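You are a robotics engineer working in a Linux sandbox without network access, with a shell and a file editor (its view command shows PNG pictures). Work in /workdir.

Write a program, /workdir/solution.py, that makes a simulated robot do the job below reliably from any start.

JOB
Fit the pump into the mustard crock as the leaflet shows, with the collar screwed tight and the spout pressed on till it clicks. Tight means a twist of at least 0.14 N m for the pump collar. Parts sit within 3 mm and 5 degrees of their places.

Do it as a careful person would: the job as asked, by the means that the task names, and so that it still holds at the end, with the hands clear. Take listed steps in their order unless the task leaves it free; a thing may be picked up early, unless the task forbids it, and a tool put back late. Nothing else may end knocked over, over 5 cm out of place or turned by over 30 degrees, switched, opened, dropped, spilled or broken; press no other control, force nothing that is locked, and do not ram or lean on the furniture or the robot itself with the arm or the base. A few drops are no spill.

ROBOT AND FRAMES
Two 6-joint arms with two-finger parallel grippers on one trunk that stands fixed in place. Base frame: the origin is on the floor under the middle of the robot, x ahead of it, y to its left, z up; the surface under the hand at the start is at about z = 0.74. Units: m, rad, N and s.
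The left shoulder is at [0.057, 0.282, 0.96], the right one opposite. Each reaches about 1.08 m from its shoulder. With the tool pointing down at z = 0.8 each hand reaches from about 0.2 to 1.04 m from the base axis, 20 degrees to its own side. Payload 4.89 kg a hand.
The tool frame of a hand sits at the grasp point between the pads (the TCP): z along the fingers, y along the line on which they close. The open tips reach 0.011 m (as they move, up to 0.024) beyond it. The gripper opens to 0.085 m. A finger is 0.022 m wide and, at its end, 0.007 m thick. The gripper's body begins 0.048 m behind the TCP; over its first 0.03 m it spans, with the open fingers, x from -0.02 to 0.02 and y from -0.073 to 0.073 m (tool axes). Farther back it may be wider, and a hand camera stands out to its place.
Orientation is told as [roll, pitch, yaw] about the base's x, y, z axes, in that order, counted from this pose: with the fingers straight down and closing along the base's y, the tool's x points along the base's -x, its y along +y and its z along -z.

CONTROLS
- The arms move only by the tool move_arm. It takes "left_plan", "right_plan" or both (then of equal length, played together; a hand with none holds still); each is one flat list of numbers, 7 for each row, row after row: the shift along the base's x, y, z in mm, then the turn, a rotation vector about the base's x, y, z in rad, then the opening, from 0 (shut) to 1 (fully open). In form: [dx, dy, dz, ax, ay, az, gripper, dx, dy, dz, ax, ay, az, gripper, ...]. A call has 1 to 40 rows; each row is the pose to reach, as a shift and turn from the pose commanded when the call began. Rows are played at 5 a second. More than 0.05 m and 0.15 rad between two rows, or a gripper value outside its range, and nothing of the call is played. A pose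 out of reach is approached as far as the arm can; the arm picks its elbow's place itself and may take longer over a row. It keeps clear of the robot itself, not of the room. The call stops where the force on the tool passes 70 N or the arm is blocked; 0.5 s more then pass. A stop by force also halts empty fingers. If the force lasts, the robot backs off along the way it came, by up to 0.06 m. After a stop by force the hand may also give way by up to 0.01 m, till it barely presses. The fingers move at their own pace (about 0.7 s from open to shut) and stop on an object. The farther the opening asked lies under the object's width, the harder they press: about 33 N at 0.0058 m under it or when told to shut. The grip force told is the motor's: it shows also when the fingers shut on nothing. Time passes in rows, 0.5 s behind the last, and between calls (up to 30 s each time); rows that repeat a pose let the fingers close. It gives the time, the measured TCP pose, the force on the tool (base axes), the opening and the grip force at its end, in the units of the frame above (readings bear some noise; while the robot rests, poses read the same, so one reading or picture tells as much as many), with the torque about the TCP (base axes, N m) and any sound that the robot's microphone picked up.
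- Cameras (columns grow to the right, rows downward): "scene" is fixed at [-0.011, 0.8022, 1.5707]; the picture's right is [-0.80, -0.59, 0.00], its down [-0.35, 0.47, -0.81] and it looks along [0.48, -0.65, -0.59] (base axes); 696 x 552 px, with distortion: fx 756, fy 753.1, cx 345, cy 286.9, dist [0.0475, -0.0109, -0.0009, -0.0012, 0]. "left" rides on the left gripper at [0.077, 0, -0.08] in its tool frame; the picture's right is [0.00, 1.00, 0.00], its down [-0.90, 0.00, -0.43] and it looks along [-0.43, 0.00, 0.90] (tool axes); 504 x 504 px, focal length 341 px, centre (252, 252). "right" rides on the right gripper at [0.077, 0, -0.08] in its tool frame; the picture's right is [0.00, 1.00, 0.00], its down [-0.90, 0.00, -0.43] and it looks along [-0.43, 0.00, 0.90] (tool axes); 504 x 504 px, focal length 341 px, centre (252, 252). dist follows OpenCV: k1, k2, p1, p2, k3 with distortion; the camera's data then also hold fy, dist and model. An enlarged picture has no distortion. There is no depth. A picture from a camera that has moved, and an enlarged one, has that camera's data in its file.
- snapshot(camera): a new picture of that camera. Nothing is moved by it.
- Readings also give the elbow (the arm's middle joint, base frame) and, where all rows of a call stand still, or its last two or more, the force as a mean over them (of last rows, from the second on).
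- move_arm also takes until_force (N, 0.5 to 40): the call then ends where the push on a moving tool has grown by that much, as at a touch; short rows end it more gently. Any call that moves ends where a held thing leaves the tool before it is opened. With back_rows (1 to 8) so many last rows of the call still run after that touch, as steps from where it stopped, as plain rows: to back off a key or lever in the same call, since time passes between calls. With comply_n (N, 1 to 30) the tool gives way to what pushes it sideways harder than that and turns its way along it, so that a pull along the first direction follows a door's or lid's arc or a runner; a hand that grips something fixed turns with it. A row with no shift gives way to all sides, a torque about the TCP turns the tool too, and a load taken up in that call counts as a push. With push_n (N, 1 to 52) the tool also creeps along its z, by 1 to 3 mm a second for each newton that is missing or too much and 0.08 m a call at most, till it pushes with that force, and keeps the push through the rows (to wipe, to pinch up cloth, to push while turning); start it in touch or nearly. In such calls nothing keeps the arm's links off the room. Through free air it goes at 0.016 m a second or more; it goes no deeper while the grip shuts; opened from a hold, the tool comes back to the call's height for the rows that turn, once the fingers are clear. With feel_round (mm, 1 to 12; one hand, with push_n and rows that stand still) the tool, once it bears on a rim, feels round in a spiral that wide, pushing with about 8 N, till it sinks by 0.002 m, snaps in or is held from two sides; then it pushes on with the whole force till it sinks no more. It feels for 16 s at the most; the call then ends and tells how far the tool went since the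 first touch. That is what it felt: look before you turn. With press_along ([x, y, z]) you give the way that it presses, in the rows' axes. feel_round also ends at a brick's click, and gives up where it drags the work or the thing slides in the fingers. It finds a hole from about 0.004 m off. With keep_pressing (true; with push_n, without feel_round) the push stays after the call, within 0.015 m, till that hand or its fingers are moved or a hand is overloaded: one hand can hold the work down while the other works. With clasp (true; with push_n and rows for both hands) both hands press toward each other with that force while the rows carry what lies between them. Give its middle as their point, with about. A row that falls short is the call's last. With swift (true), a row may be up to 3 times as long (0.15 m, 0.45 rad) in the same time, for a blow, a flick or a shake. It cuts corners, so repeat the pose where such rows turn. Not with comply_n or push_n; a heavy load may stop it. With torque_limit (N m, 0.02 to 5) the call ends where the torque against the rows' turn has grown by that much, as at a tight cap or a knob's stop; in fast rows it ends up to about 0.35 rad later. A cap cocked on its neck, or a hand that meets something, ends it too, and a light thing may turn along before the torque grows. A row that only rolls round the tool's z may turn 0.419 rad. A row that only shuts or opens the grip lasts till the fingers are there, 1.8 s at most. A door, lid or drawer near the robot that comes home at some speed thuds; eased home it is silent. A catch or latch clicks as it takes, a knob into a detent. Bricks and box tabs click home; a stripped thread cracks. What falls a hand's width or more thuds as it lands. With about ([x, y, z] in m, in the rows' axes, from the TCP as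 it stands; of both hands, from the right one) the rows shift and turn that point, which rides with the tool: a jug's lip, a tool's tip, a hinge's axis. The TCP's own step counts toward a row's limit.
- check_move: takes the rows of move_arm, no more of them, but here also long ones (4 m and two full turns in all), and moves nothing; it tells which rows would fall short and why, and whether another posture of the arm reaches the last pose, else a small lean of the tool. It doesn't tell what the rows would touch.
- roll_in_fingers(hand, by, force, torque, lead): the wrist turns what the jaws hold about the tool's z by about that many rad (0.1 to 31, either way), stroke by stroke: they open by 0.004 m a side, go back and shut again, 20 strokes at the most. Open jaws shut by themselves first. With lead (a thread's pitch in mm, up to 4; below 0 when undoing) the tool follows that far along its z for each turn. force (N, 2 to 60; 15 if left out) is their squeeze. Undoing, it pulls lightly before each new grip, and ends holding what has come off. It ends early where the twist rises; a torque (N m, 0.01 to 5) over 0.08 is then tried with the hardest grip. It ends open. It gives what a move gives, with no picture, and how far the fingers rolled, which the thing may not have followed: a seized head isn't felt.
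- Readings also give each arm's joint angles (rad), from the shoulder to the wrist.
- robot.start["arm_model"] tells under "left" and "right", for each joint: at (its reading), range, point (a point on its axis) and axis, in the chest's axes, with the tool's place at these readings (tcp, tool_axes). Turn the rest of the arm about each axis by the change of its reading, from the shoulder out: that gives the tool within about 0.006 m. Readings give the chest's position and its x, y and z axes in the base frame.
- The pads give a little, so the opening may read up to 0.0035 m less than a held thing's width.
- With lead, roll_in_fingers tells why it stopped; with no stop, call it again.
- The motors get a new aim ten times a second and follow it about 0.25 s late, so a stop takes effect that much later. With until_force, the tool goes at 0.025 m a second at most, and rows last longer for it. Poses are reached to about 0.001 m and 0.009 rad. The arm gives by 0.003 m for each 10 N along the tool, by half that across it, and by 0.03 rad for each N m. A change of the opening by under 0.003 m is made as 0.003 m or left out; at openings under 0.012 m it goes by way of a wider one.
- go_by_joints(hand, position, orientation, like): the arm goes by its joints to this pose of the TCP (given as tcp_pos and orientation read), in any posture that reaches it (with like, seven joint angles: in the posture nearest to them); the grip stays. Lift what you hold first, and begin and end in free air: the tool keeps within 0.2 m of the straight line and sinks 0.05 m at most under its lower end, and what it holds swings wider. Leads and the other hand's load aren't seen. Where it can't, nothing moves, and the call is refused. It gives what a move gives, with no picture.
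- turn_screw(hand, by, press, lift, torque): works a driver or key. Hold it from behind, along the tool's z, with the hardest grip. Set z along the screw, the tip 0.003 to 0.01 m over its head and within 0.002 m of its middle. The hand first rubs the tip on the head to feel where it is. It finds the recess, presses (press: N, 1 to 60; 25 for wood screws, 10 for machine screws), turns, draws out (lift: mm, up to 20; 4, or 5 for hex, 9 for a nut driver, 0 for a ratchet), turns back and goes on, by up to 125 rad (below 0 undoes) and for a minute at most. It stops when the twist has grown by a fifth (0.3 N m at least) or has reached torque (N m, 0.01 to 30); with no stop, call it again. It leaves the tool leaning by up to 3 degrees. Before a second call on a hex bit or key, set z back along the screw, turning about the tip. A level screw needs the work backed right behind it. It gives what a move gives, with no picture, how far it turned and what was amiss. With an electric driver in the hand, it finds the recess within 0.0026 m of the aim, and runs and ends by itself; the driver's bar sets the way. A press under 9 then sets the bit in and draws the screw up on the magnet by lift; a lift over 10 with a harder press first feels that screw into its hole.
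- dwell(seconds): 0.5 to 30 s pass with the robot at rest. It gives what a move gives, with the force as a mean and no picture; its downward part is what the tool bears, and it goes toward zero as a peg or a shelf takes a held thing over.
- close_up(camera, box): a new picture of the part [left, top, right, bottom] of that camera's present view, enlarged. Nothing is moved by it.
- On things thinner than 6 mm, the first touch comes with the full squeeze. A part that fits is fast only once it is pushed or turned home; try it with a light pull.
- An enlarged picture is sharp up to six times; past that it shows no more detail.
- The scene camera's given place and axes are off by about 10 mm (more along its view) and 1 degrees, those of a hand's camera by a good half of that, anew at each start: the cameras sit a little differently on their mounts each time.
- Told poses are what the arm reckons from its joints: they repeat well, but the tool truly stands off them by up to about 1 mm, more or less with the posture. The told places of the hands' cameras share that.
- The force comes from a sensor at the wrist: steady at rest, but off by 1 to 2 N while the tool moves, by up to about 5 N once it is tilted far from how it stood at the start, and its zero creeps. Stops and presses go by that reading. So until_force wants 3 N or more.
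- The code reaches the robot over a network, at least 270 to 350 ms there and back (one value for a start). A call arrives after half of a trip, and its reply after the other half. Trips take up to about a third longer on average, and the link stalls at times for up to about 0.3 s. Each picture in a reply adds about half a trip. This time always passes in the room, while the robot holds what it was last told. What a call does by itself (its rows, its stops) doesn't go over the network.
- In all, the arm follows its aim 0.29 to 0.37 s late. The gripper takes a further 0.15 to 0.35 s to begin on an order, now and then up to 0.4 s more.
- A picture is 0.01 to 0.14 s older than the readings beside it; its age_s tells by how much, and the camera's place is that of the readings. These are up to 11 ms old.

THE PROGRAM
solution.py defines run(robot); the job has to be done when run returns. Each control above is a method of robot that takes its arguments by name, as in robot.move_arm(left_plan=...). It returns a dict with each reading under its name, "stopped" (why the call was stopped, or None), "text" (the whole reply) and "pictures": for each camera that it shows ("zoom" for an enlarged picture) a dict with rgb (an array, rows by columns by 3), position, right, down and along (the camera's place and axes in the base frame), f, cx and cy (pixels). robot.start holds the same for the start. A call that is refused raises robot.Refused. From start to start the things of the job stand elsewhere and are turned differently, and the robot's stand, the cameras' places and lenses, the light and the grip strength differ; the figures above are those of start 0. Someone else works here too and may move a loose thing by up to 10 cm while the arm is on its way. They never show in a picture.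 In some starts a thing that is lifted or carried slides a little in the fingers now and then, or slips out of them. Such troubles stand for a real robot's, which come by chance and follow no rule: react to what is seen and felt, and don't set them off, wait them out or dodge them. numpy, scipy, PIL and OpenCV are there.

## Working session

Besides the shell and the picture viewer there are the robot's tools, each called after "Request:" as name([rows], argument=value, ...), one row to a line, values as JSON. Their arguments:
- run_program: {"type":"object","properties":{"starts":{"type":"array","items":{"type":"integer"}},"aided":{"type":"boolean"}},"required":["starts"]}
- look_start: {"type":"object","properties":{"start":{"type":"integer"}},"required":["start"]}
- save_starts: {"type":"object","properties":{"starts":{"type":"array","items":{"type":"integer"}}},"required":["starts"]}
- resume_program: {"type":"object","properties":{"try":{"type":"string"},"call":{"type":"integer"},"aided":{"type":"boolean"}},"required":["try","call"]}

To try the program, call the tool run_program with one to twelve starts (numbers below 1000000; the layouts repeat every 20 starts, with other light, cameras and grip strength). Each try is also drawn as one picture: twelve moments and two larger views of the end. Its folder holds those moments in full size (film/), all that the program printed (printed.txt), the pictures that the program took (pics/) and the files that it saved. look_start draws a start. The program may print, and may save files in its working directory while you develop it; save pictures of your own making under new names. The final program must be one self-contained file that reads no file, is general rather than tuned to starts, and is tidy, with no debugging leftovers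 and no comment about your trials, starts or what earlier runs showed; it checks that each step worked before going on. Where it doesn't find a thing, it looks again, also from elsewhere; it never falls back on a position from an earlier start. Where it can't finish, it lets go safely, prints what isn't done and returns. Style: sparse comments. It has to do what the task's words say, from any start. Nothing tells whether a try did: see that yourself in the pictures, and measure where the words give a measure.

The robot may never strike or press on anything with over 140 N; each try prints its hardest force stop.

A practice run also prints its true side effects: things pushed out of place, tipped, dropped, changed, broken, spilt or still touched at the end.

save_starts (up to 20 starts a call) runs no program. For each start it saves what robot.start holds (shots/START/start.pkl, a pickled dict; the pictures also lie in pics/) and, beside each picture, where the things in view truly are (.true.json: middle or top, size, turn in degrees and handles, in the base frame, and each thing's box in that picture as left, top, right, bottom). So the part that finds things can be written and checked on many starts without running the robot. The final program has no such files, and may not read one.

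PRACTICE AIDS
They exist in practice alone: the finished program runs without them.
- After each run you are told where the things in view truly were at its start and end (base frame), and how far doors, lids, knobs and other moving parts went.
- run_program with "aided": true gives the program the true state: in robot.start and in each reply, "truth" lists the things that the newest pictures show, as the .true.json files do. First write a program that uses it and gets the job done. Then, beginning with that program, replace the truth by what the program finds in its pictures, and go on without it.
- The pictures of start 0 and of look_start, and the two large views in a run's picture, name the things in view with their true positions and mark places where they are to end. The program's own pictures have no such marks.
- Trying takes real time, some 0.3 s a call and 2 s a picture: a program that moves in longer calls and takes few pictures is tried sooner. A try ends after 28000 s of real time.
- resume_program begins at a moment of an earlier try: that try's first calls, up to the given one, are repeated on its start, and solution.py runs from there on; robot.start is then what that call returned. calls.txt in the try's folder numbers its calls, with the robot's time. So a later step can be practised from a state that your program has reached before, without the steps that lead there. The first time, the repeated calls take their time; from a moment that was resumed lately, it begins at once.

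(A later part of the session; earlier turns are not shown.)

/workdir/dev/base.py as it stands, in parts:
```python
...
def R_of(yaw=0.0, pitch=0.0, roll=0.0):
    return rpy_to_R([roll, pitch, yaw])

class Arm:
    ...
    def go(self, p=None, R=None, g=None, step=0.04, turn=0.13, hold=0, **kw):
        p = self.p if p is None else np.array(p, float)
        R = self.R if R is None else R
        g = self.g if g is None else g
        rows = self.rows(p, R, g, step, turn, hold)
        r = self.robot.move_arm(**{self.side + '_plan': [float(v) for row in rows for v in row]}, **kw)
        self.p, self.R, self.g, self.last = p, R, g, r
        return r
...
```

View /tmp/a.png

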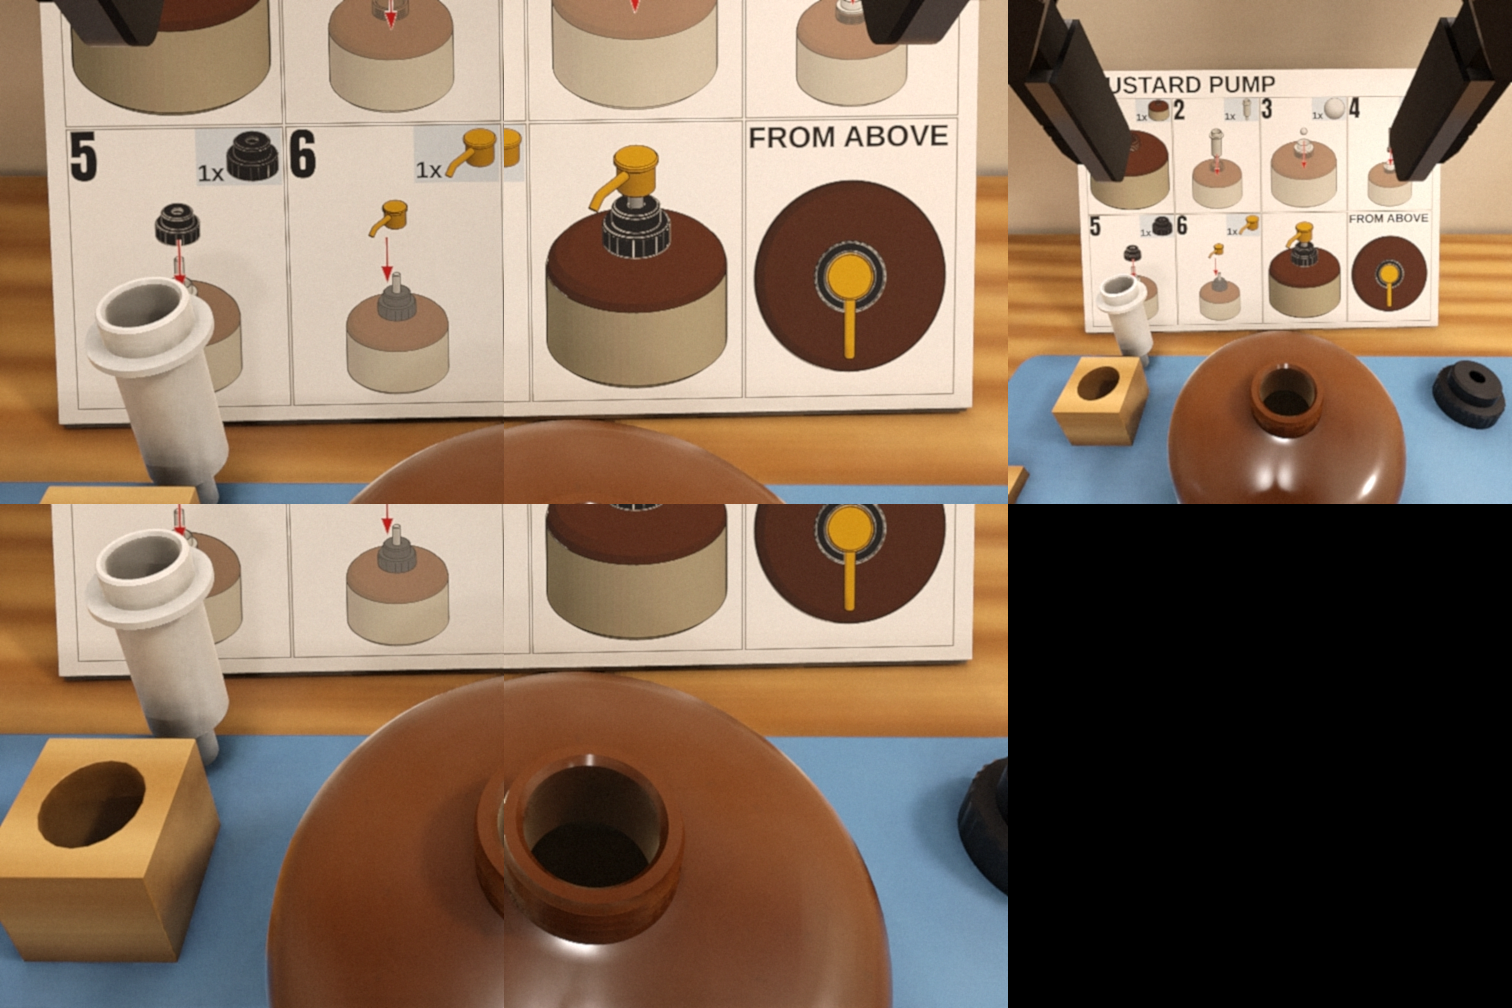

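View /tmp/b.png

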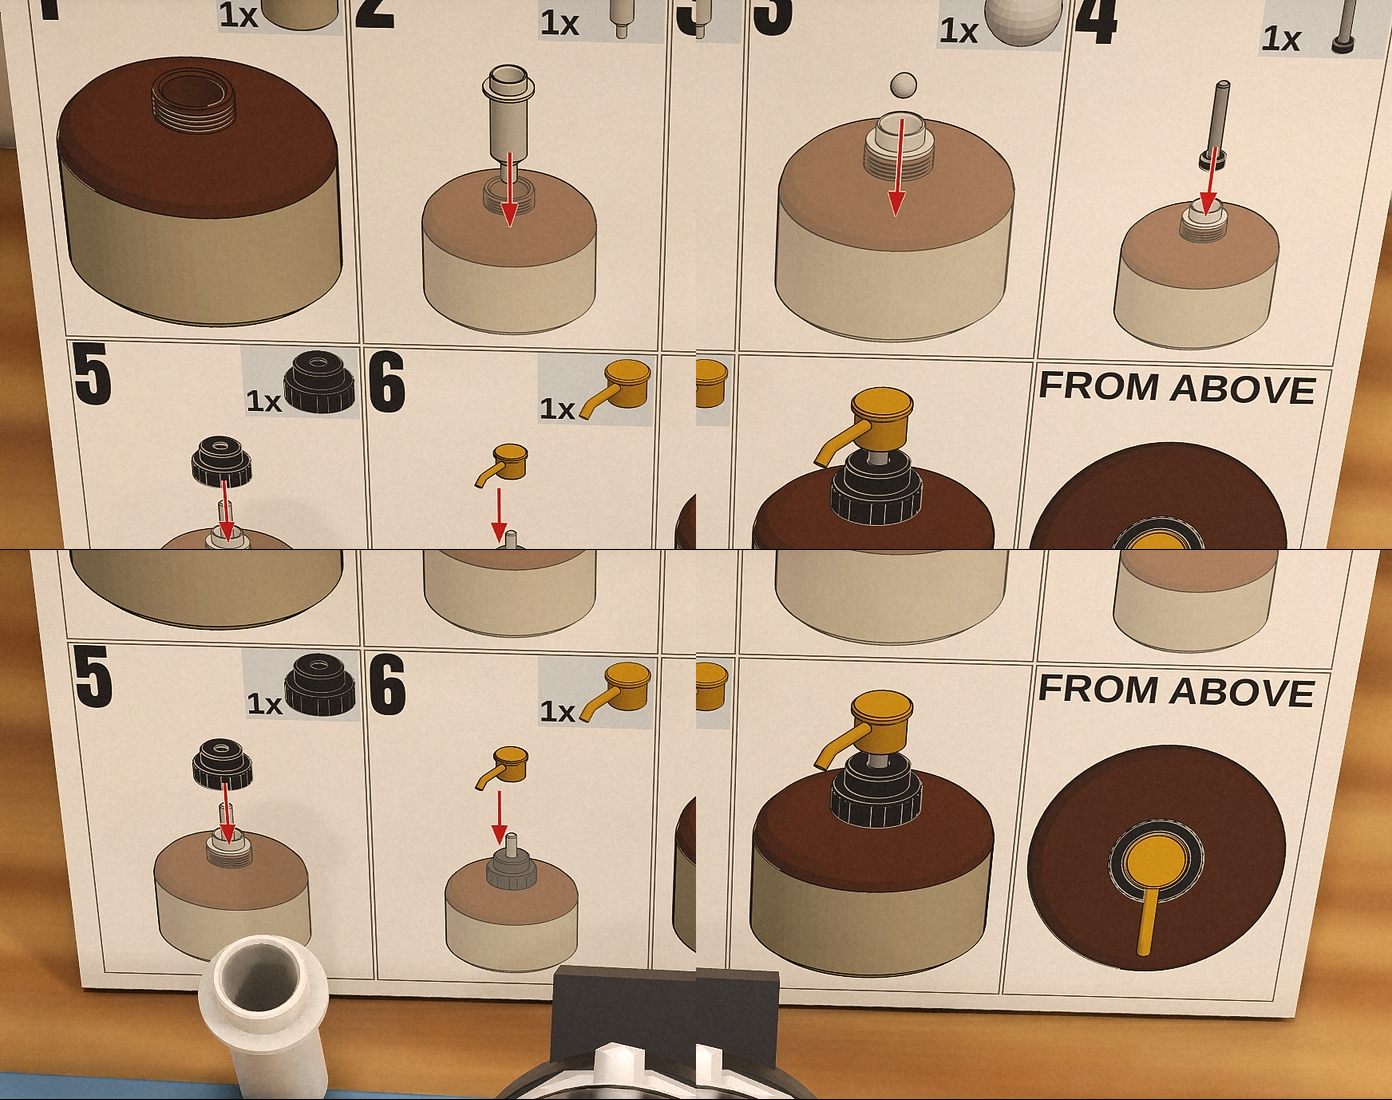

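```bash
cd /workdir && cat >> dev/base.py <<'EOF'

CAM = np.array([0.077, 0, -0.08]); CAM_TILT = np.arctan2(0.4301, 0.9028)
def view_pose(P, dist, az, el):
    R = R_of(az, -(np.pi / 2 - el - CAM_TILT))
    a = R @ np.array([-np.sin(CAM_TILT), 0, np.cos(CAM_TILT)])
    return np.array(P) - dist * a - R @ CAM, R
def zoomc(robot, cam, k):
    h = int(252 / k)
    return robot.close_up(camera=cam, box=[252 - h, 252 - h, 252 + h, 252 + h])['pictures']['zoom']
def short(r, side):
    return ' '.join(f"{k}={r[side+'_'+k]}" for k in ('tcp_pos','orientation','force','ft_torque','finger_gap','gripper_force')) + f" stop={r['stopped']} " + ' | '.join(l for l in r['text'].split('\n') if not l.startswith(('left','right','chest','clock')))
EOF
cat dev/base.py > solution.py; cat >> solution.py <<'EOF'

def run(robot):
    T = {t['name']: t for t in robot.start['truth']}
    L, Rr = Arm(robot, 'left'), Arm(robot, 'right')
    out = {}
    def shot(arm, name, P, dist, az, el, k):
        p, R = view_pose(P, dist, az, el)
        up = arm.p.copy(); up[2] = 1.02
        arm.go(up)
        arm.go([p[0], p[1], 1.02], R)
        r = arm.go(p, R, hold=3)
        print(name, short(r, arm.side))
        out[name] = zoomc(robot, arm.side, k)
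    d = np.radians
    c = lambda n: np.array(T[n]['centre'])
    shot(L, 'barrel', c('pump barrel'), 0.25, d(-70), d(15), 2.8)
    shot(L, 'plunger', c('pump plunger'), 0.22, d(-20), d(18), 2.8)
    shot(L, 'ball', c('valve ball'), 0.22, d(0), d(25), 6)
    shot(L, 'ball_top', c('valve ball'), 0.2, d(0), d(65), 6)
    shot(L, 'barrel_top', c('pump barrel')+[0,0,0.054], 0.16, d(0), d(89), 4)
    shot(L, 'plunger_top', c('pump plunger')+[0,0,0.046], 0.16, d(0), d(80), 4)
    L.go([0.5, 0.35, 1.05], R_of())
    shot(Rr, 'collar', c('pump collar'), 0.25, d(50), d(22), 5)
    shot(Rr, 'spout', c('pump spout')+[0.02,0,0], 0.25, d(90), d(22), 3.5)
    shot(Rr, 'neck', c('mustard crock')+[0,0,0.045], 0.22, d(0), d(8), 5)
    shot(Rr, 'crock', c('mustard crock'), 0.25, d(0), d(15), 1.8)
    shot(Rr, 'neck_top', c('mustard crock')+[0,0,0.058], 0.16, d(0), d(89), 4)
    shot(Rr, 'collar_top', c('pump collar')+[0,0,0.018], 0.2, d(0), d(89), 4)
    pickle.dump(out, open('shots.pkl', 'wb'))
EOF
```

```text
(no output)
```

Request:
run_program(starts=[0], aided=true)

```text
start 0: the program ran to its end; ended at 85 s after 49 calls; force stops 0; side effects: none; picture: runs/003_start0/film.png
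truly, at the start (base frame, m): pump barrel middle [0.657, 0.18, 0.805], turned 132.0 degrees; valve ball middle [0.532, 0.125, 0.767], turned -90.0 degrees; pump plunger middle [0.526, 0.229, 0.798], turned -143.0 degrees; pump collar middle [0.638, -0.191, 0.769], turned 14.0 degrees; pump spout middle [0.509, -0.21, 0.767], turned 101.0 degrees; mustard crock middle [0.592, -0.015, 0.809], turned -90.0 degrees; blue prep board middle [0.592, -0.015, 0.771], turned -90.0 degrees
truly, at the end (base frame, m): pump barrel middle [0.657, 0.18, 0.805], turned 132.0 degrees; valve ball middle [0.532, 0.125, 0.767], turned -90.0 degrees; pump plunger middle [0.526, 0.229, 0.798], turned -143.0 degrees; pump collar middle [0.638, -0.191, 0.769], turned 14.0 degrees; pump spout middle [0.509, -0.21, 0.767], turned 101.0 degrees; mustard crock middle [0.592, -0.015, 0.809], turned -90.0 degrees; blue prep board middle [0.592, -0.015, 0.771], turned -90.0 degrees; mustard pump leaflet middle [0.853, 0.009, 0.873], turned -89.0 degrees
barrel tcp_pos=[0.6124, 0.3026, 0.8767] orientation=[0.0, -0.862, -1.22] force=[0.1, 2.4, 1.7] ft_torque=[-0.1, 0.03, -0.04] finger_gap=0.0851 gripper_force=0.1 stop=None 
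plunger tcp_pos=[0.434, 0.2625, 0.9614] orientation=[0.003, -0.815, -0.358] force=[-0.3, 1.6, 1.0] ft_torque=[-0.14, 0.03, -0.16] finger_gap=0.0851 gripper_force=0.1 stop=None 
ball tcp_pos=[0.443, 0.1253, 0.9417] orientation=[0.0, -0.693, 0.002] force=[-0.1, 1.9, 0.6] ft_torque=[-0.22, 0.02, -0.2] finger_gap=0.0851 gripper_force=0.0 stop=None 
ball_top tcp_pos=[0.5239, 0.125, 0.9622] orientation=[0.0, 0.003, 0.002] force=[0.4, -0.4, -0.3] ft_torque=[0.06, 0.06, 0.02] finger_gap=0.0851 gripper_force=0.0 stop=None 
barrel_top tcp_pos=[0.6915, 0.18, 1.0087] orientation=[-0.003, 0.428, 0.0] force=[1.0, -2.4, -0.3] ft_torque=[0.3, 0.15, -0.09] finger_gap=0.0851 gripper_force=0.1 stop=None 
plunger_top tcp_pos=[0.5511, 0.2287, 0.9984] orientation=[0.0, 0.269, 0.002] force=[0.0, -2.2, 0.0] ft_torque=[0.3, 0.02, -0.04] finger_gap=0.0851 gripper_force=0.0 stop=None 
collar tcp_pos=[0.56, -0.2839, 0.8557] orientation=[0.0, -0.744, 0.869] force=[1.3, -0.7, 1.6] ft_torque=[-0.06, 0.23, 0.22] finger_gap=0.0851 gripper_force=0.1 stop=None 
spout tcp_pos=[0.5281, -0.331, 0.8537] orientation=[-0.002, -0.74, 1.569] force=[2.2, 0.3, 0.5] ft_torque=[-0.03, 0.26, 0.3] finger_gap=0.0851 gripper_force=0.0 stop=None 
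neck tcp_pos=[0.483, -0.0149, 0.9046] orientation=[0.0, -0.986, 0.0] force=[0.7, -1.6, 2.6] ft_torque=[0.07, 0.32, 0.24] finger_gap=0.0851 gripper_force=0.1 stop=None 
crock tcp_pos=[0.4609, -0.0149, 0.8801] orientation=[-0.002, -0.864, 0.0] force=[0.5, -1.8, 2.1] ft_torque=[0.12, 0.26, 0.24] finger_gap=0.0851 gripper_force=0.1 stop=None 
neck_top tcp_pos=[0.6262, -0.0153, 0.9221] orientation=[0.004, 0.428, 0.0] force=[0.4, -0.4, -1.1] ft_torque=[0.1, 0.1, 0.01] finger_gap=0.0851 gripper_force=0.1 stop=None 
collar_top tcp_pos=[0.6717, -0.1915, 0.8827] orientation=[0.003, 0.428, 0.0] force=[0.5, -0.5, -1.1] ft_torque=[0.12, 0.12, -0.01] finger_gap=0.0851 gripper_force=0.1 stop=None
```

```bash
cd /workdir/runs/003_start0; ls . ; cat calls.txt | head -20; python3 -c "
import pickle
from PIL import Image
o=pickle.load(open('shots.pkl','rb'))
W=Image.new('RGB',(504*4,504*3))
for i,(n,p) in enumerate(o.items()):
    W.paste(Image.fromarray(p['rgb']).rotate(180),((i%4)*504,(i//4)*504))
W.save('/tmp/a.png')
"
```

```text
calls.txt
film
film.png
pics
printed.txt
shots.pkl
solution.py
1 1.5 s move_arm
2 4.9 s move_arm
3 7.3 s move_arm
4 7.6 s close_up
5 9.6 s move_arm
6 12.0 s move_arm
7 13.3 s move_arm
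8 13.7 s close_up
9 15.6 s move_arm
10 17.4 s move_arm
11 20.0 s move_arm
12 20.3 s close_up
13 22.5 s move_arm
14 24.7 s move_arm
15 27.2 s move_arm
16 27.5 s close_up
17 29.4 s move_arm
18 31.4 s move_arm
19 33.7 s move_arm
20 34.0 s close_up
```

View /tmp/a.png

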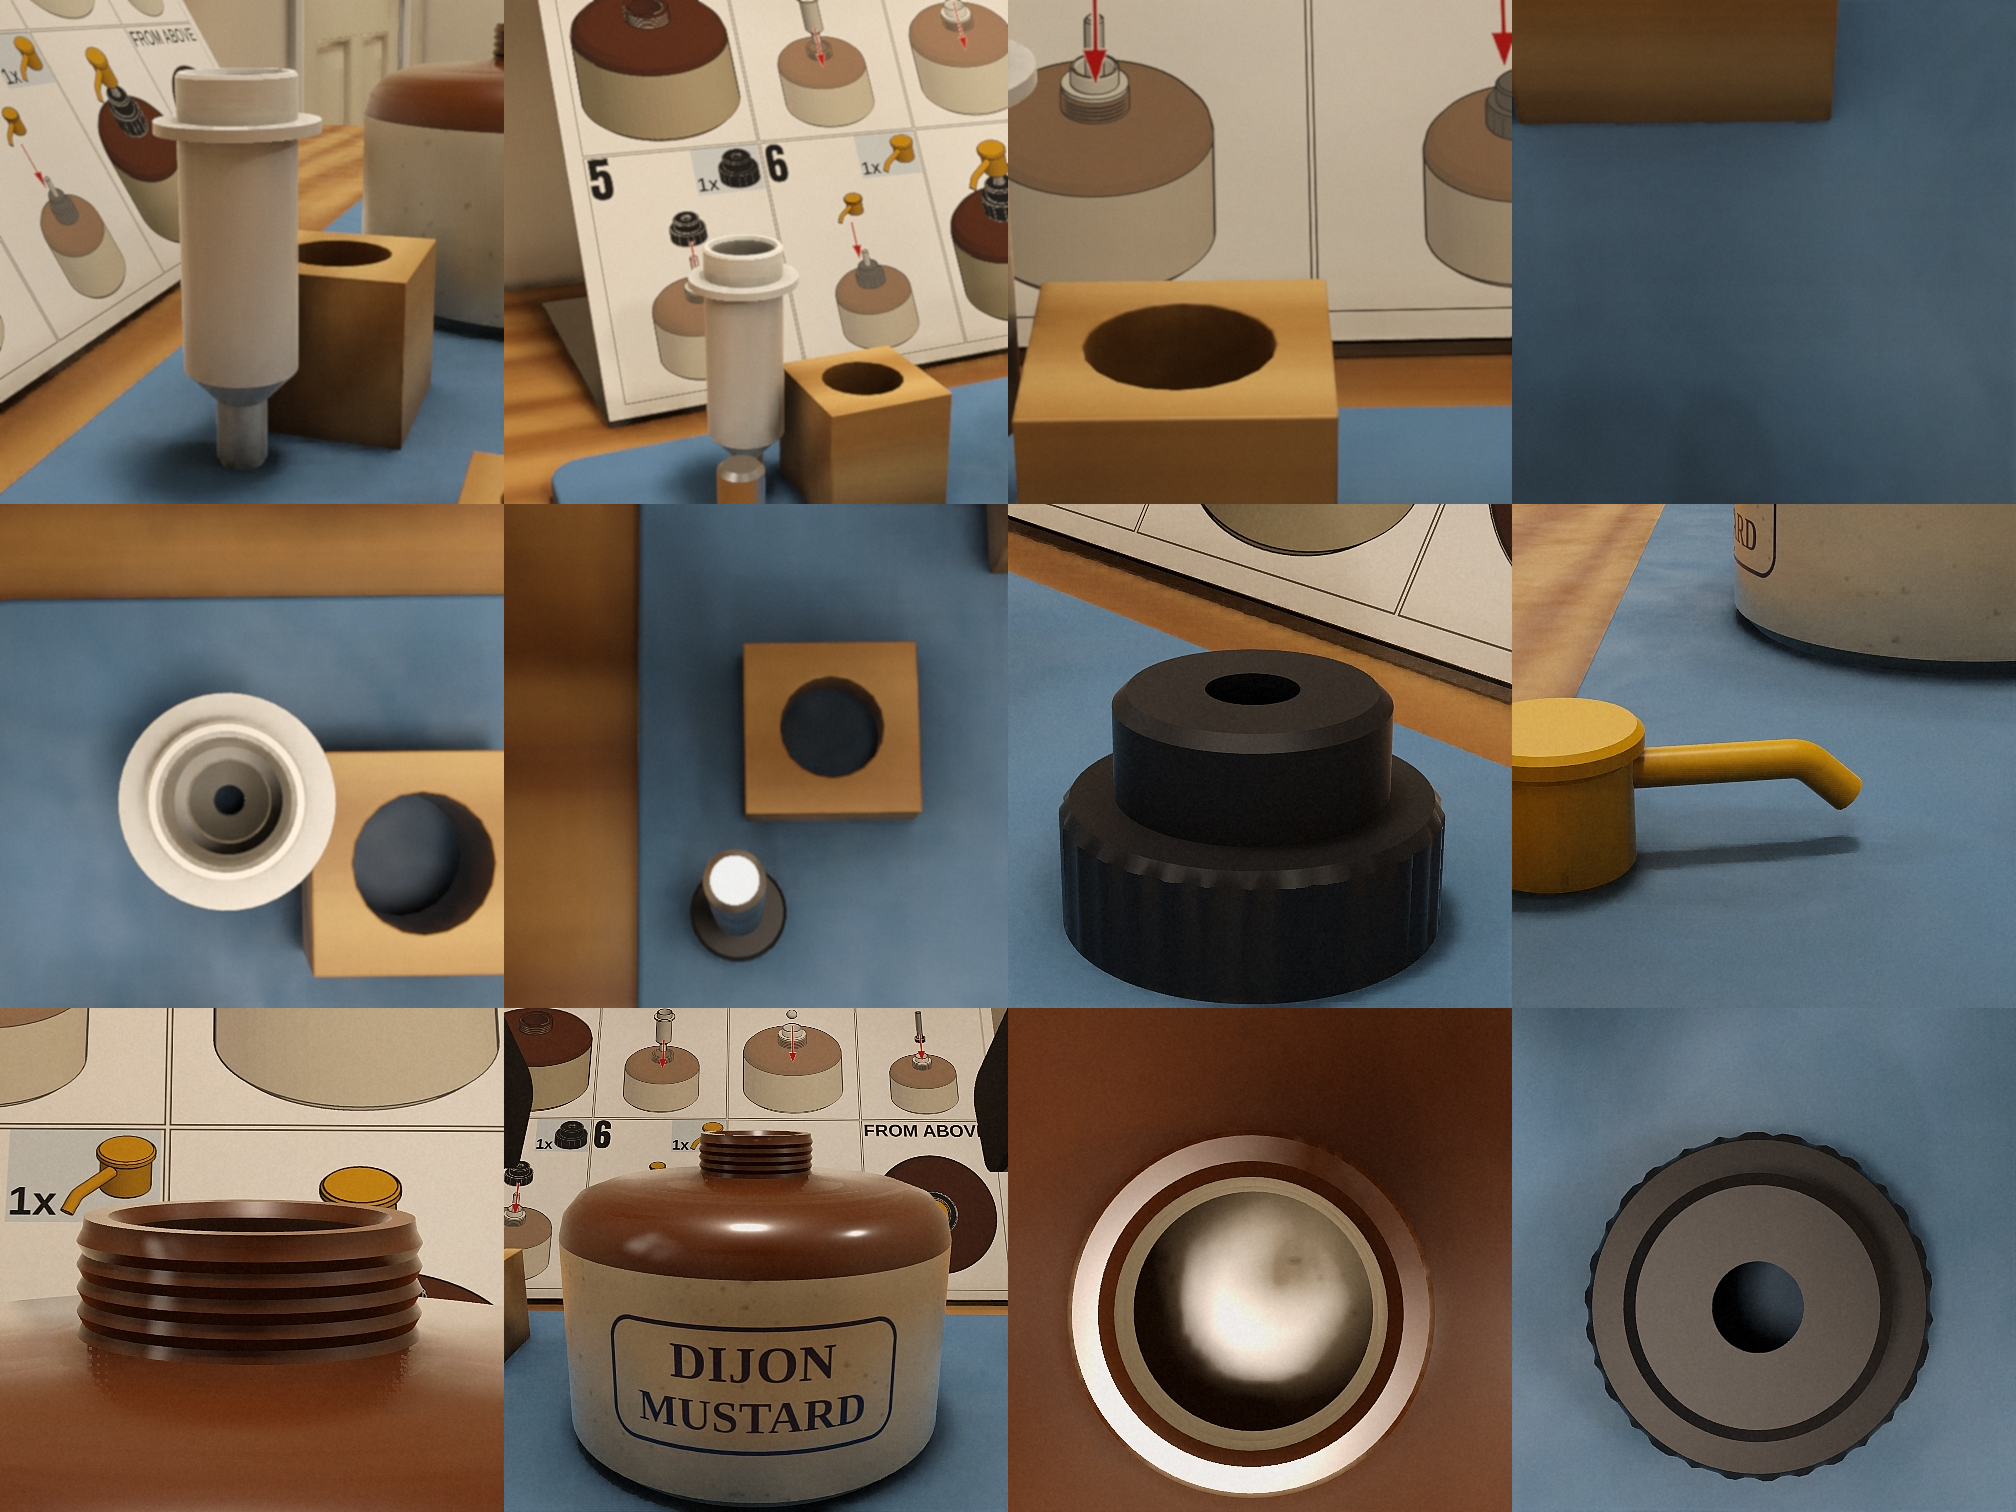

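```bash
cd /workdir && cat > dev/base.py <<'EOF'
import numpy as np, cv2, pickle
from scipy.spatial.transform import Rotation as Rot
d = np.radians
R0 = np.diag([-1.0, 1.0, -1.0])
def rpy_to_R(rpy):
    return Rot.from_euler('xyz', rpy).as_matrix() @ R0
def R_of(yaw=0.0, pitch=0.0, roll=0.0):
    return rpy_to_R([roll, pitch, yaw])
def short(r, side):
    return ' '.join(f"{k}={r[side+'_'+k]}" for k in ('tcp_pos','orientation','force','ft_torque','finger_gap','gripper_force')) + f" stop={r['stopped']} " + ' | '.join(l for l in r['text'].split('\n') if not l.startswith(('left','right','chest')))

class Arm:
    def __init__(self, robot, side):
        self.robot, self.side = robot, side
        self.last = robot.start
        self.sync()
        self.g = min(1.0, robot.start[side + '_finger_gap'] / 0.085)
    def sync(self):
        self.p = self.pos(); self.R = rpy_to_R(self.last[self.side + '_orientation'])
    def rows(self, p, R, g, step=0.04, turn=0.13, hold=0):
        d = np.array(p) - self.p
        rv = Rot.from_matrix(R @ self.R.T).as_rotvec()
        n = max(1, int(np.ceil(max(np.linalg.norm(d) / step, np.linalg.norm(rv) / turn))))
        out = [list(d * 1000 * (i + 1) / n) + list(rv * (i + 1) / n) + [g] for i in range(n)]
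        return out + [out[-1]] * hold
    def go(self, p=None, R=None, g=None, step=0.04, turn=0.13, hold=0, say=None, **kw):
        p = self.p if p is None else np.array(p, float)
        R = self.R if R is None else R
        g = self.g if g is None else g
        rows = self.rows(p, R, g, step, turn, hold)
        r = self.robot.move_arm(**{self.side + '_plan': [float(v) for row in rows for v in row]}, **kw)
        self.p, self.R, self.g, self.last = p, R, g, r
        if r['stopped'] or 'push_n' in kw or np.linalg.norm(self.pos() - p) > 0.006:
            say = say or 'ODD'
            self.sync()
        if say: print(say, np.round(p, 4), short(r, self.side))
        return r
    def by(self, v, **kw): return self.go(self.p + np.array(v), **kw)
    def pos(self): return np.array(self.last[self.side + '_tcp_pos'])

CAM = np.array([0.077, 0, -0.08]); CAM_TILT = np.arctan2(0.4301, 0.9028)
def view_pose(P, dist, az, el):
    R = R_of(az, -(np.pi / 2 - el - CAM_TILT))
    a = R @ np.array([-np.sin(CAM_TILT), 0, np.cos(CAM_TILT)])
    return np.array(P) - dist * a - R @ CAM, R
OUT = {}
def zoomc(robot, cam, k, name=None, c=(252, 252)):
    h = int(252 / k)
    r = robot.close_up(camera=cam, box=[c[0] - h, c[1] - h, c[0] + h, c[1] + h])
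    if name:
        OUT[name] = r['pictures']['zoom']; pickle.dump(OUT, open('shots.pkl', 'wb'))
    return r
def tell(r, *names):
    for t in r['truth']:
        if any(n in t['name'] for n in names): print('   TRUE', t['name'], t['centre'], t['yaw'], t['tilt'], t['foot_top_z'])
EOF
cat > dev/mont.py <<'EOF'
import pickle,sys,cv2,numpy as np
o=pickle.load(open(sys.argv[1]+'/shots.pkl','rb'))
S=int(sys.argv[2]) if len(sys.argv)>2 else 400
names=sys.argv[3:] or list(o)
nc=min(len(names),max(1,1600//S)); nr=(len(names)+nc-1)//nc
W=np.zeros((nr*S,nc*S,3),np.uint8)
for i,n in enumerate(names):
    im=cv2.resize(o[n]['rgb'][::-1,::-1,::-1],(S,S),interpolation=cv2.INTER_AREA).copy()
    cv2.putText(im,n,(4,16),0,0.55,(0,255,0),2)
    W[(i//nc)*S:(i//nc+1)*S,(i%nc)*S:(i%nc+1)*S]=im
cv2.imwrite('/tmp/a.png',W)
EOF
cat dev/base.py > solution.py; cat >> solution.py <<'EOF'

def run(robot):
    T = {t['name']: t for t in robot.start['truth']}
    L, Rr = Arm(robot, 'left'), Arm(robot, 'right')
    c = lambda n: np.array(T[n]['centre'])
    N = c('mustard crock'); N[2] = 0.867
    p, R = view_pose(N + [0, 0, 0.03], 0.3, d(90), d(15))
    Rr.go([p[0], p[1], 1.05], R); Rr.go(p, R)
    # finger length
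    L.go([0.5, 0.06, 0.95], R_of(), 0.0); L.go([0.49, 0.06, 0.79], hold=2, say='above')
    L.by([0, 0, -0.03], until_force=4, step=0.002, say='touch closed')
    L.by([0, 0, 0.02], say='up'); L.go(g=0.5, hold=3)
    L.by([0, 0, -0.03], until_force=4, step=0.002, say='touch half')
    L.go([0.49, 0.06, 0.97], g=0.6)
    B = c('pump barrel')
    L.go([B[0], B[1], 0.97], hold=2); zoomc(robot, 'left', 1, 'pre_barrel')
    L.go([B[0], B[1], 0.859 - 0.010 + 0.024], hold=2, say='at barrel')
    L.go(g=0.0, hold=3, say='grip')
    L.by([0, 0, 0.14], hold=2, say='lift'); tell(zoomc(robot, 'left', 1, 'held_barrel'), 'barrel')
    L.go([N[0], N[1], L.p[2]], hold=2, say='over'); tell(zoomc(robot, 'right', 2, 'over'), 'barrel')
    L.go([N[0], N[1], 0.97], hold=1, step=0.02, say='over2')
    L.go([N[0], N[1], 0.88], until_force=6, step=0.005, say='insert'); tell(zoomc(robot, 'right', 3, 'in'), 'barrel')
    L.go(g=0.55, hold=2, say='open'); L.go([N[0], N[1], 0.97]); tell(zoomc(robot, 'right', 3, 'in2'), 'barrel')
    B = c('valve ball')
    L.go([B[0], B[1], 0.97], g=0.4); L.go([B[0], B[1], 0.85], hold=2); zoomc(robot, 'left', 3, 'pre_ball')
    L.go([B[0], B[1], B[2] - 0.006 + 0.024], hold=2, step=0.02, say='at ball')
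    L.go(g=0.0, hold=3, say='grip')
    L.go([B[0], B[1], 0.95], hold=2, say='lift'); tell(zoomc(robot, 'left', 1, 'held_ball'), 'ball')
    L.go([N[0], N[1], 0.95]); L.go([N[0], N[1], 0.882 + 0.024 + 0.002], hold=2, step=0.01, say='over'); tell(zoomc(robot, 'right', 3, 'ball_over'), 'ball')
    L.go(g=0.3, hold=4, say='drop');
    p, R = view_pose(N, 0.17, 0, d(90)); L.by([0, 0, 0.04]); L.go(p, R, 1.0, hold=2); tell(zoomc(robot, 'left', 4, 'ball_in'), 'ball', 'barrel')
    B = c('pump plunger')
    L.go([N[0], N[1], 0.97], R_of(), 0.4); L.go([B[0], B[1], 0.97]); L.go([B[0], B[1], 0.9], hold=2);  zoomc(robot, 'left', 2, 'pre_plunger')
    L.go([B[0], B[1], 0.844 - 0.02 + 0.024], hold=2, step=0.02, say='at plunger')
    L.go(g=0.0, hold=3, say='grip')
    L.by([0, 0, 0.15], hold=2, say='lift'); tell(zoomc(robot, 'left', 1, 'held_plunger'), 'plunger')
    L.go([N[0], N[1], L.p[2]], hold=2, say='over'); L.go([N[0], N[1], 0.882 + 0.096 + 0.005], hold=2); tell(zoomc(robot, 'right', 3, 'pl_over'), 'plunger')
    L.by([0, 0, -0.075], until_force=5, step=0.004, say='insert'); tell(zoomc(robot, 'right', 3, 'pl_in'), 'plunger', 'barrel')
    L.go(g=0.3, hold=4, say='open'); L.by([0, 0, 0.06], hold=2); tell(zoomc(robot, 'right', 3, 'pl_in2'), 'plunger', 'barrel')
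    p, R = view_pose(N, 0.2, 0, d(90)); L.go(p, R, 1.0, hold=2); tell(zoomc(robot, 'left', 4, 'pl_top'), 'plunger', 'ball')
EOF
```

```text
(no output)
```

Request:
run_program(starts=[0], aided=true)

```text
start 0: the program ran to its end; ended at 100 s after 55 calls; force stops 0; side effects: none; picture: runs/004_start0/film.png
truly, at the start (base frame, m): pump barrel middle [0.657, 0.18, 0.805], turned 132.0 degrees; valve ball middle [0.532, 0.125, 0.767], turned -90.0 degrees; pump plunger middle [0.526, 0.229, 0.798], turned -143.0 degrees; pump collar middle [0.638, -0.191, 0.769], turned 14.0 degrees; pump spout middle [0.509, -0.21, 0.767], turned 101.0 degrees; mustard crock middle [0.592, -0.015, 0.809], turned -90.0 degrees; blue prep board middle [0.592, -0.015, 0.771], turned -90.0 degrees
truly, at the end (base frame, m): pump barrel middle [0.592, -0.015, 0.828], turned 132.0 degrees; valve ball middle [0.592, -0.015, 0.81], turned -93.0 degrees; pump plunger middle [0.592, -0.015, 0.873], turned -146.0 degrees; pump collar middle [0.638, -0.191, 0.769], turned 14.0 degrees; pump spout middle [0.509, -0.21, 0.767], turned 101.0 degrees; mustard crock middle [0.592, -0.015, 0.809], turned -90.0 degrees; blue prep board middle [0.592, -0.015, 0.771], turned -90.0 degrees; mustard pump leaflet middle [0.853, 0.009, 0.873], turned -89.0 degrees
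 61.8
   TRUE valve ball [0.592, -0.015, 0.89] -90.0 0 [0.882, 0.898]
drop [ 0.592 -0.015  0.908] tcp_pos=[0.5921, -0.0152, 0.9085] orientation=[0.0, 0.0, 0.002] force=[-0.8, -0.8, 0.1] ft_torque=[0.11, -0.11, 0.01] finger_gap=0.026 gripper_force=0.0 stop=None clock: 64.8
   TRUE pump barrel [0.592, -0.015, 0.828] 132.0 0 [0.775, 0.882]
   TRUE valve ball [0.592, -0.015, 0.81] -93.0 43 [0.798, 0.823]
at plunger [0.526 0.229 0.848] tcp_pos=[0.5259, 0.2287, 0.8479] orientation=[-0.003, -0.002, 0.0] force=[0.5, -0.7, 0.4] ft_torque=[0.1, 0.06, 0.02] finger_gap=0.0344 gripper_force=0.1 stop=None clock: 77.4
grip [0.526 0.229 0.848] tcp_pos=[0.5258, 0.2287, 0.8479] orientation=[-0.003, -0.002, 0.0] force=[0.6, -0.6, 0.3] ft_torque=[0.11, 0.09, 0.02] finger_gap=0.012 gripper_force=33.0 stop=None clock: 79.8
lift [0.526 0.229 0.998] tcp_pos=[0.5254, 0.2289, 0.998] orientation=[-0.003, -0.002, 0.0] force=[-0.2, -0.5, -0.9] ft_torque=[0.06, -0.02, -0.01] finger_gap=0.0116 gripper_force=33.1 stop=None clock: 82.0
   TRUE pump plunger [0.526, 0.229, 0.947] -145.0 0 [0.901, 0.993]
over [ 0.592 -0.015  0.998] tcp_pos=[0.5915, -0.015, 0.9978] orientation=[-0.003, -0.002, 0.0] force=[0.0, 0.1, -0.8] ft_torque=[-0.01, 0.02, 0.02] finger_gap=0.0116 gripper_force=33.0 stop=None clock: 85.3
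   TRUE pump plunger [0.592, -0.015, 0.932] -145.0 0 [0.886, 0.978]
insert [ 0.592 -0.015  0.908] tcp_pos=[0.5921, -0.0151, 0.9225] orientation=[-0.003, -0.002, 0.0] force=[0.3, -0.4, 0.9] ft_torque=[0.03, 0.02, 0.02] finger_gap=0.0116 gripper_force=33.0 stop=stopped in row 18 (left hand): the force on the tool changed by as much as was asked; the commanded pose now lies on the row's line, as far along as the tool got clock: 91.8 | stopped in row 18 (left hand): the force on the tool changed by as much as was asked; the commanded pose now lies on the row's line, as far along as the tool got
   TRUE pump barrel [0.592, -0.015, 0.828] 132.0 0 [0.775, 0.882]
   TRUE pump plunger [0.592, -0.015, 0.873] -146.0 0 [0.827, 0.919]
open [ 0.5921 -0.0151  0.9225] tcp_pos=[0.5921, -0.015, 0.9225] orientation=[-0.003, -0.002, 0.0] force=[0.0, -0.5, -0.1] ft_torque=[0.06, 0.0, 0.02] finger_gap=0.0256 gripper_force=0.1 stop=None clock: 94.7
   TRUE pump barrel [0.592, -0.015, 0.828] 132.0 0 [0.775, 0.882]
   TRUE pump plunger [0.592, -0.015, 0.873] -146.0 0 [0.827, 0.919]
   TRUE valve ball [0.592, -0.015, 0.81] -93.0 43 [0.798, 0.823]
   TRUE pump plunger [0.592, -0.015, 0.873] -146.0 0 [0.827, 0.919]
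```

```bash
cd /workdir; head -30 runs/004_start0/printed.txt | cut -c1-260; python3 dev/mont.py runs/004_start0 320
```

```text
above [0.49 0.06 0.79] tcp_pos=[0.4901, 0.06, 0.7898] orientation=[-0.002, 0.0, 0.002] force=[-0.4, -1.7, -0.1] ft_torque=[0.26, -0.05, 0.01] finger_gap=0.0 gripper_force=26.3 stop=None clock: 10.0
touch closed [0.49 0.06 0.76] tcp_pos=[0.4903, 0.06, 0.7759] orientation=[0.0, 0.0, 0.002] force=[0.3, -0.6, 0.0] ft_torque=[0.06, 0.02, 0.02] finger_gap=0.0 gripper_force=22.8 stop=stopped in row 10 (left hand): the force on the tool changed by as much as was
up [0.4903 0.06   0.7959] tcp_pos=[0.4898, 0.0601, 0.7952] orientation=[-0.002, 0.0, 0.002] force=[-0.4, -0.7, -0.5] ft_torque=[0.1, -0.05, 0.0] finger_gap=0.0 gripper_force=26.5 stop=None clock: 14.0
touch half [0.4903 0.06   0.7659] tcp_pos=[0.4903, 0.0597, 0.7741] orientation=[0.0, 0.0, 0.002] force=[0.0, 0.1, 0.7] ft_torque=[-0.01, -0.01, 0.01] finger_gap=0.0424 gripper_force=0.4 stop=stopped in row 14 (left hand): the force on the tool changed by as mu
at barrel [0.657 0.18  0.873] tcp_pos=[0.6574, 0.1802, 0.8729] orientation=[0.0, 0.0, 0.002] force=[0.2, 0.0, -0.5] ft_torque=[0.0, 0.04, 0.01] finger_gap=0.0511 gripper_force=0.1 stop=None clock: 27.1
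grip [0.657 0.18  0.873] tcp_pos=[0.6574, 0.1802, 0.8731] orientation=[-0.002, 0.0, 0.002] force=[0.2, 0.1, -0.5] ft_torque=[-0.03, 0.04, 0.01] finger_gap=0.0308 gripper_force=32.8 stop=None clock: 29.5
lift [0.657 0.18  1.013] tcp_pos=[0.657, 0.1801, 1.0129] orientation=[0.0, 0.0, 0.002] force=[0.0, -0.5, -1.0] ft_torque=[0.08, -0.01, 0.0] finger_gap=0.0308 gripper_force=32.7 stop=None clock: 31.7
   TRUE pump barrel [0.657, 0.18, 0.945] 132.0 0 [0.892, 0.999]
over [ 0.592 -0.015  1.013] tcp_pos=[0.5917, -0.0151, 1.0131] orientation=[-0.002, 0.0, 0.002] force=[0.1, 0.0, -0.8] ft_torque=[0.0, 0.01, 0.01] finger_gap=0.0308 gripper_force=32.7 stop=None clock: 34.9
   TRUE pump barrel [0.592, -0.015, 0.946] 132.0 0 [0.892, 0.999]
over2 [ 0.592 -0.015  0.97 ] tcp_pos=[0.5914, -0.0144, 0.9698] orientation=[-0.002, 0.0, 0.002] force=[0.0, -0.6, -0.6] ft_torque=[0.09, 0.0, 0.01] finger_gap=0.0308 gripper_force=33.2 stop=None clock: 37.1
insert [ 0.592 -0.015  0.88 ] tcp_pos=[0.5922, -0.0148, 0.896] orientation=[0.0, 0.0, 0.002] force=[-0.4, -0.7, 0.3] ft_torque=[0.1, -0.09, 0.0] finger_gap=0.0308 gripper_force=32.3 stop=stopped in row 17 (left hand): the force on the tool changed by as much a
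   TRUE pump barrel [0.592, -0.015, 0.828] 132.0 0 [0.775, 0.882]
open [ 0.5922 -0.0148  0.896 ] tcp_pos=[0.5921, -0.0148, 0.896] orientation=[0.0, 0.0, 0.002] force=[-0.5, -0.8, -0.5] ft_torque=[0.12, -0.08, 0.01] finger_gap=0.0467 gripper_force=0.0 stop=None clock: 43.9
   TRUE pump barrel [0.592, -0.015, 0.828] 132.0 0 [0.775, 0.882]
at ball [0.532 0.125 0.785] tcp_pos=[0.5321, 0.1251, 0.7849] orientation=[0.0, 0.0, 0.002] force=[-0.2, -0.7, 0.0] ft_torque=[0.1, -0.03, 0.01] finger_gap=0.034 gripper_force=0.1 stop=None clock: 52.3
grip [0.532 0.125 0.785] tcp_pos=[0.5321, 0.1252, 0.7851] orientation=[0.0, 0.0, 0.002] force=[-0.5, 0.3, 0.5] ft_torque=[0.09, -0.07, 0.01] finger_gap=0.016 gripper_force=32.7 stop=None clock: 54.7
lift [0.532 0.125 0.95 ] tcp_pos=[0.5317, 0.1252, 0.9501] orientation=[0.0, 0.0, 0.002] force=[-0.2, -0.4, -1.5] ft_torque=[0.06, -0.02, 0.0] finger_gap=0.016 gripper_force=33.0 stop=None clock: 57.1
   TRUE valve ball [0.531, 0.125, 0.932] -90.0 0 [0.924, 0.94]
over [ 0.592 -0.015  0.908] tcp_pos=[0.5921, -0.0152, 0.9084] orientation=[0.0, 0.0, 0.002] force=[-0.9, -0.7, -0.2] ft_torque=[0.09, -0.11, 0.01] finger_gap=0.016 gripper_force=32.8 stop=None clock: 61.8
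   TRUE valve ball [0.592, -0.015, 0.89] -90.0 0 [0.882, 0.898]
drop [ 0.592 -0.015  0.908] tcp_pos=[0.5921, -0.0152, 0.9085] orientation=[0.0, 0.0, 0.002] force=[-0.8, -0.8, 0.1] ft_torque=[0.11, -0.11, 0.01] finger_gap=0.026 gripper_force=0.0 stop=None clock: 64.8
   TRUE pump barrel [0.592, -0.015, 0.828] 132.0 0 [0.775, 0.882]
   TRUE valve ball [0.592, -0.015, 0.81] -93.0 43 [0.798, 0.823]
at plunger [0.526 0.229 0.848] tcp_pos=[0.5259, 0.2287, 0.8479] orientation=[-0.003, -0.002, 0.0] force=[0.5, -0.7, 0.4] ft_torque=[0.1, 0.06, 0.02] finger_gap=0.0344 gripper_force=0.1 stop=None clock: 77.4
grip [0.526 0.229 0.848] tcp_pos=[0.5258, 0.2287, 0.8479] orientation=[-0.003, -0.002, 0.0] force=[0.6, -0.6, 0.3] ft_torque=[0.11, 0.09, 0.02] finger_gap=0.012 gripper_force=33.0 stop=None clock: 79.8
lift [0.526 0.229 0.998] tcp_pos=[0.5254, 0.2289, 0.998] orientation=[-0.003, -0.002, 0.0] force=[-0.2, -0.5, -0.9] ft_torque=[0.06, -0.02, -0.01] finger_gap=0.0116 gripper_force=33.1 stop=None clock: 82.0
   TRUE pump plunger [0.526, 0.229, 0.947] -145.0 0 [0.901, 0.993]
over [ 0.592 -0.015  0.998] tcp_pos=[0.5915, -0.015, 0.9978] orientation=[-0.003, -0.002, 0.0] force=[0.0, 0.1, -0.8] ft_torque=[-0.01, 0.02, 0.02] finger_gap=0.0116 gripper_force=33.0 stop=None clock: 85.3
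   TRUE pump plunger [0.592, -0.015, 0.932] -145.0 0 [0.886, 0.978]
```

View /tmp/a.png

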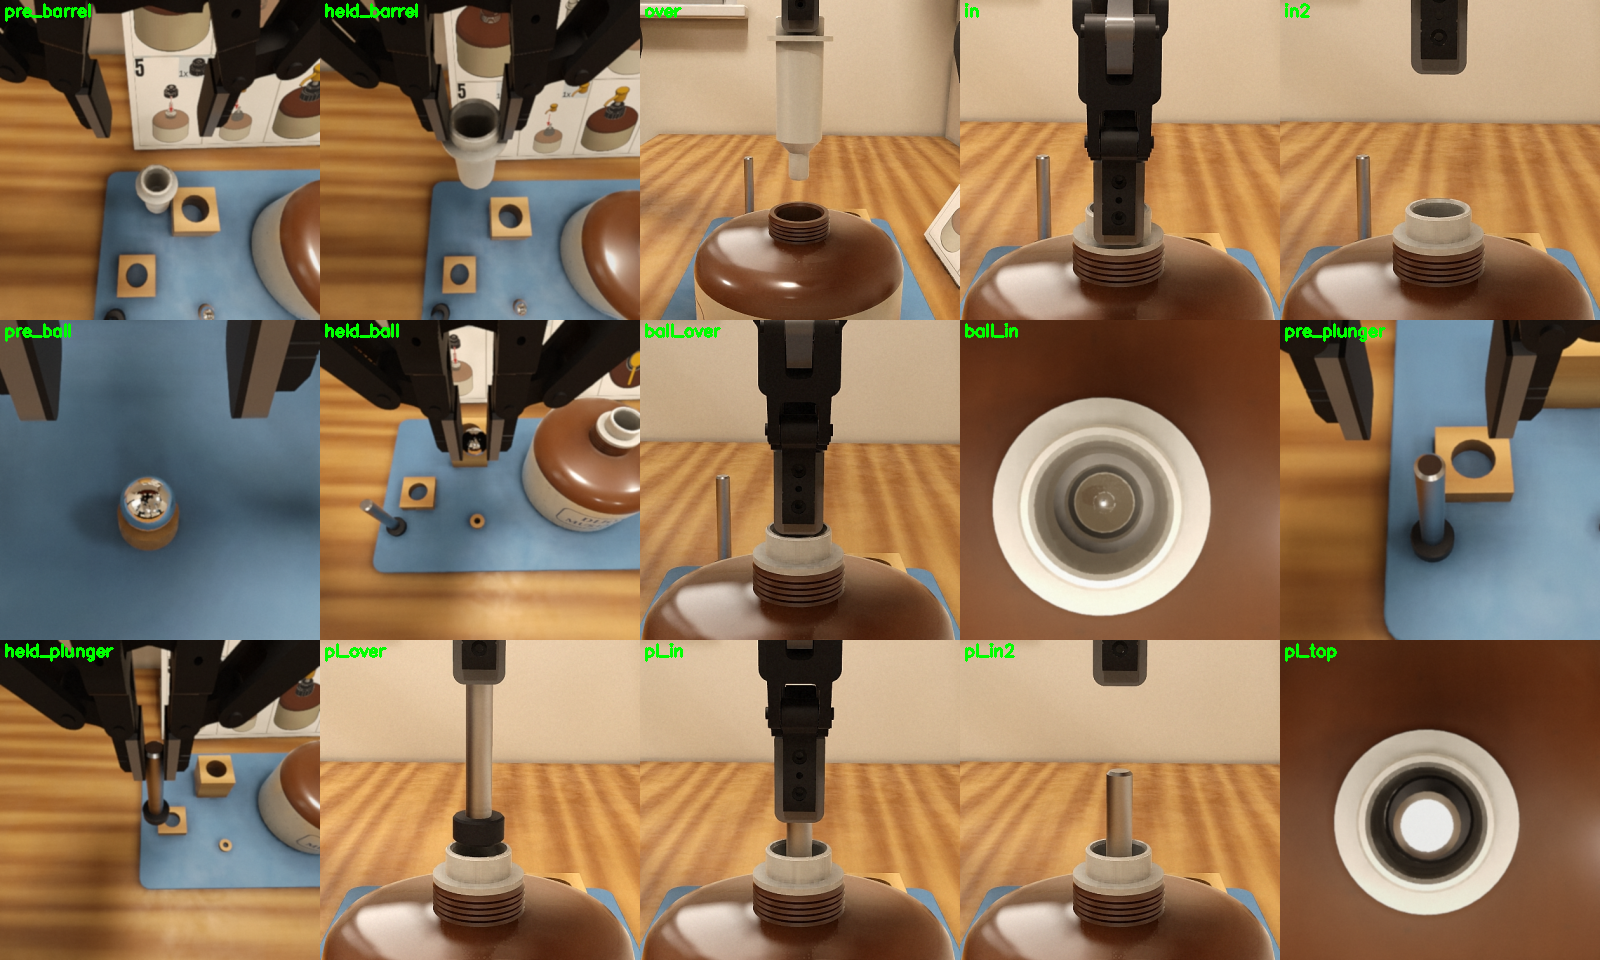

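```bash
cd /workdir && cat dev/base.py > solution.py; cat >> solution.py <<'EOF'

def run(robot):
    L, Rr = Arm(robot, 'left'), Arm(robot, 'right')
    N = np.array([0.592, -0.015, 0.867])
    p, R = view_pose(N + [0, 0, 0.03], 0.3, d(-90), d(12))
    L.by([0,0,0.05]); L.go([p[0], p[1], 1.03], R); L.go(p, R)
    Rr.by([0, 0, 0.08]); 
    B = np.array([0.638, -0.191, 0.769])
    Rr.go([B[0], B[1], 0.97], R_of(), 1.0); Rr.go([B[0], B[1], 0.86], hold=2); zoomc(robot, 'right', 1.5, 'pre_collar')
    Rr.go([B[0], B[1], 0.752 + 0.005 + 0.020], hold=2, step=0.02, say='at collar')
    Rr.go(g=0.0, hold=3, say='grip')
    Rr.go([B[0], B[1], 0.99], hold=2, say='lift'); tell(zoomc(robot, 'right', 1, 'held_collar'), 'collar')
    Rr.go([N[0], N[1], 0.99]);  Rr.go([N[0], N[1], 0.95], hold=2); tell(zoomc(robot, 'left', 3, 'over'), 'collar')
    zoomc(robot, 'right', 1, 'own')
    Rr.by([0, 0, -0.08], until_force=5, step=0.004, say='insert'); tell(zoomc(robot, 'left', 3, 'on'), 'collar', 'plunger')
    for k in range(4):
        r = robot.roll_in_fingers(hand='right', by=6.28, force=15, torque=0.25, lead=3.0)
        print(short(r, 'right')); tell(zoomc(robot, 'left', 3, f'roll{k}'), 'collar', 'plunger', 'crock', 'barrel')
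EOF
```

```text
(no output)
```

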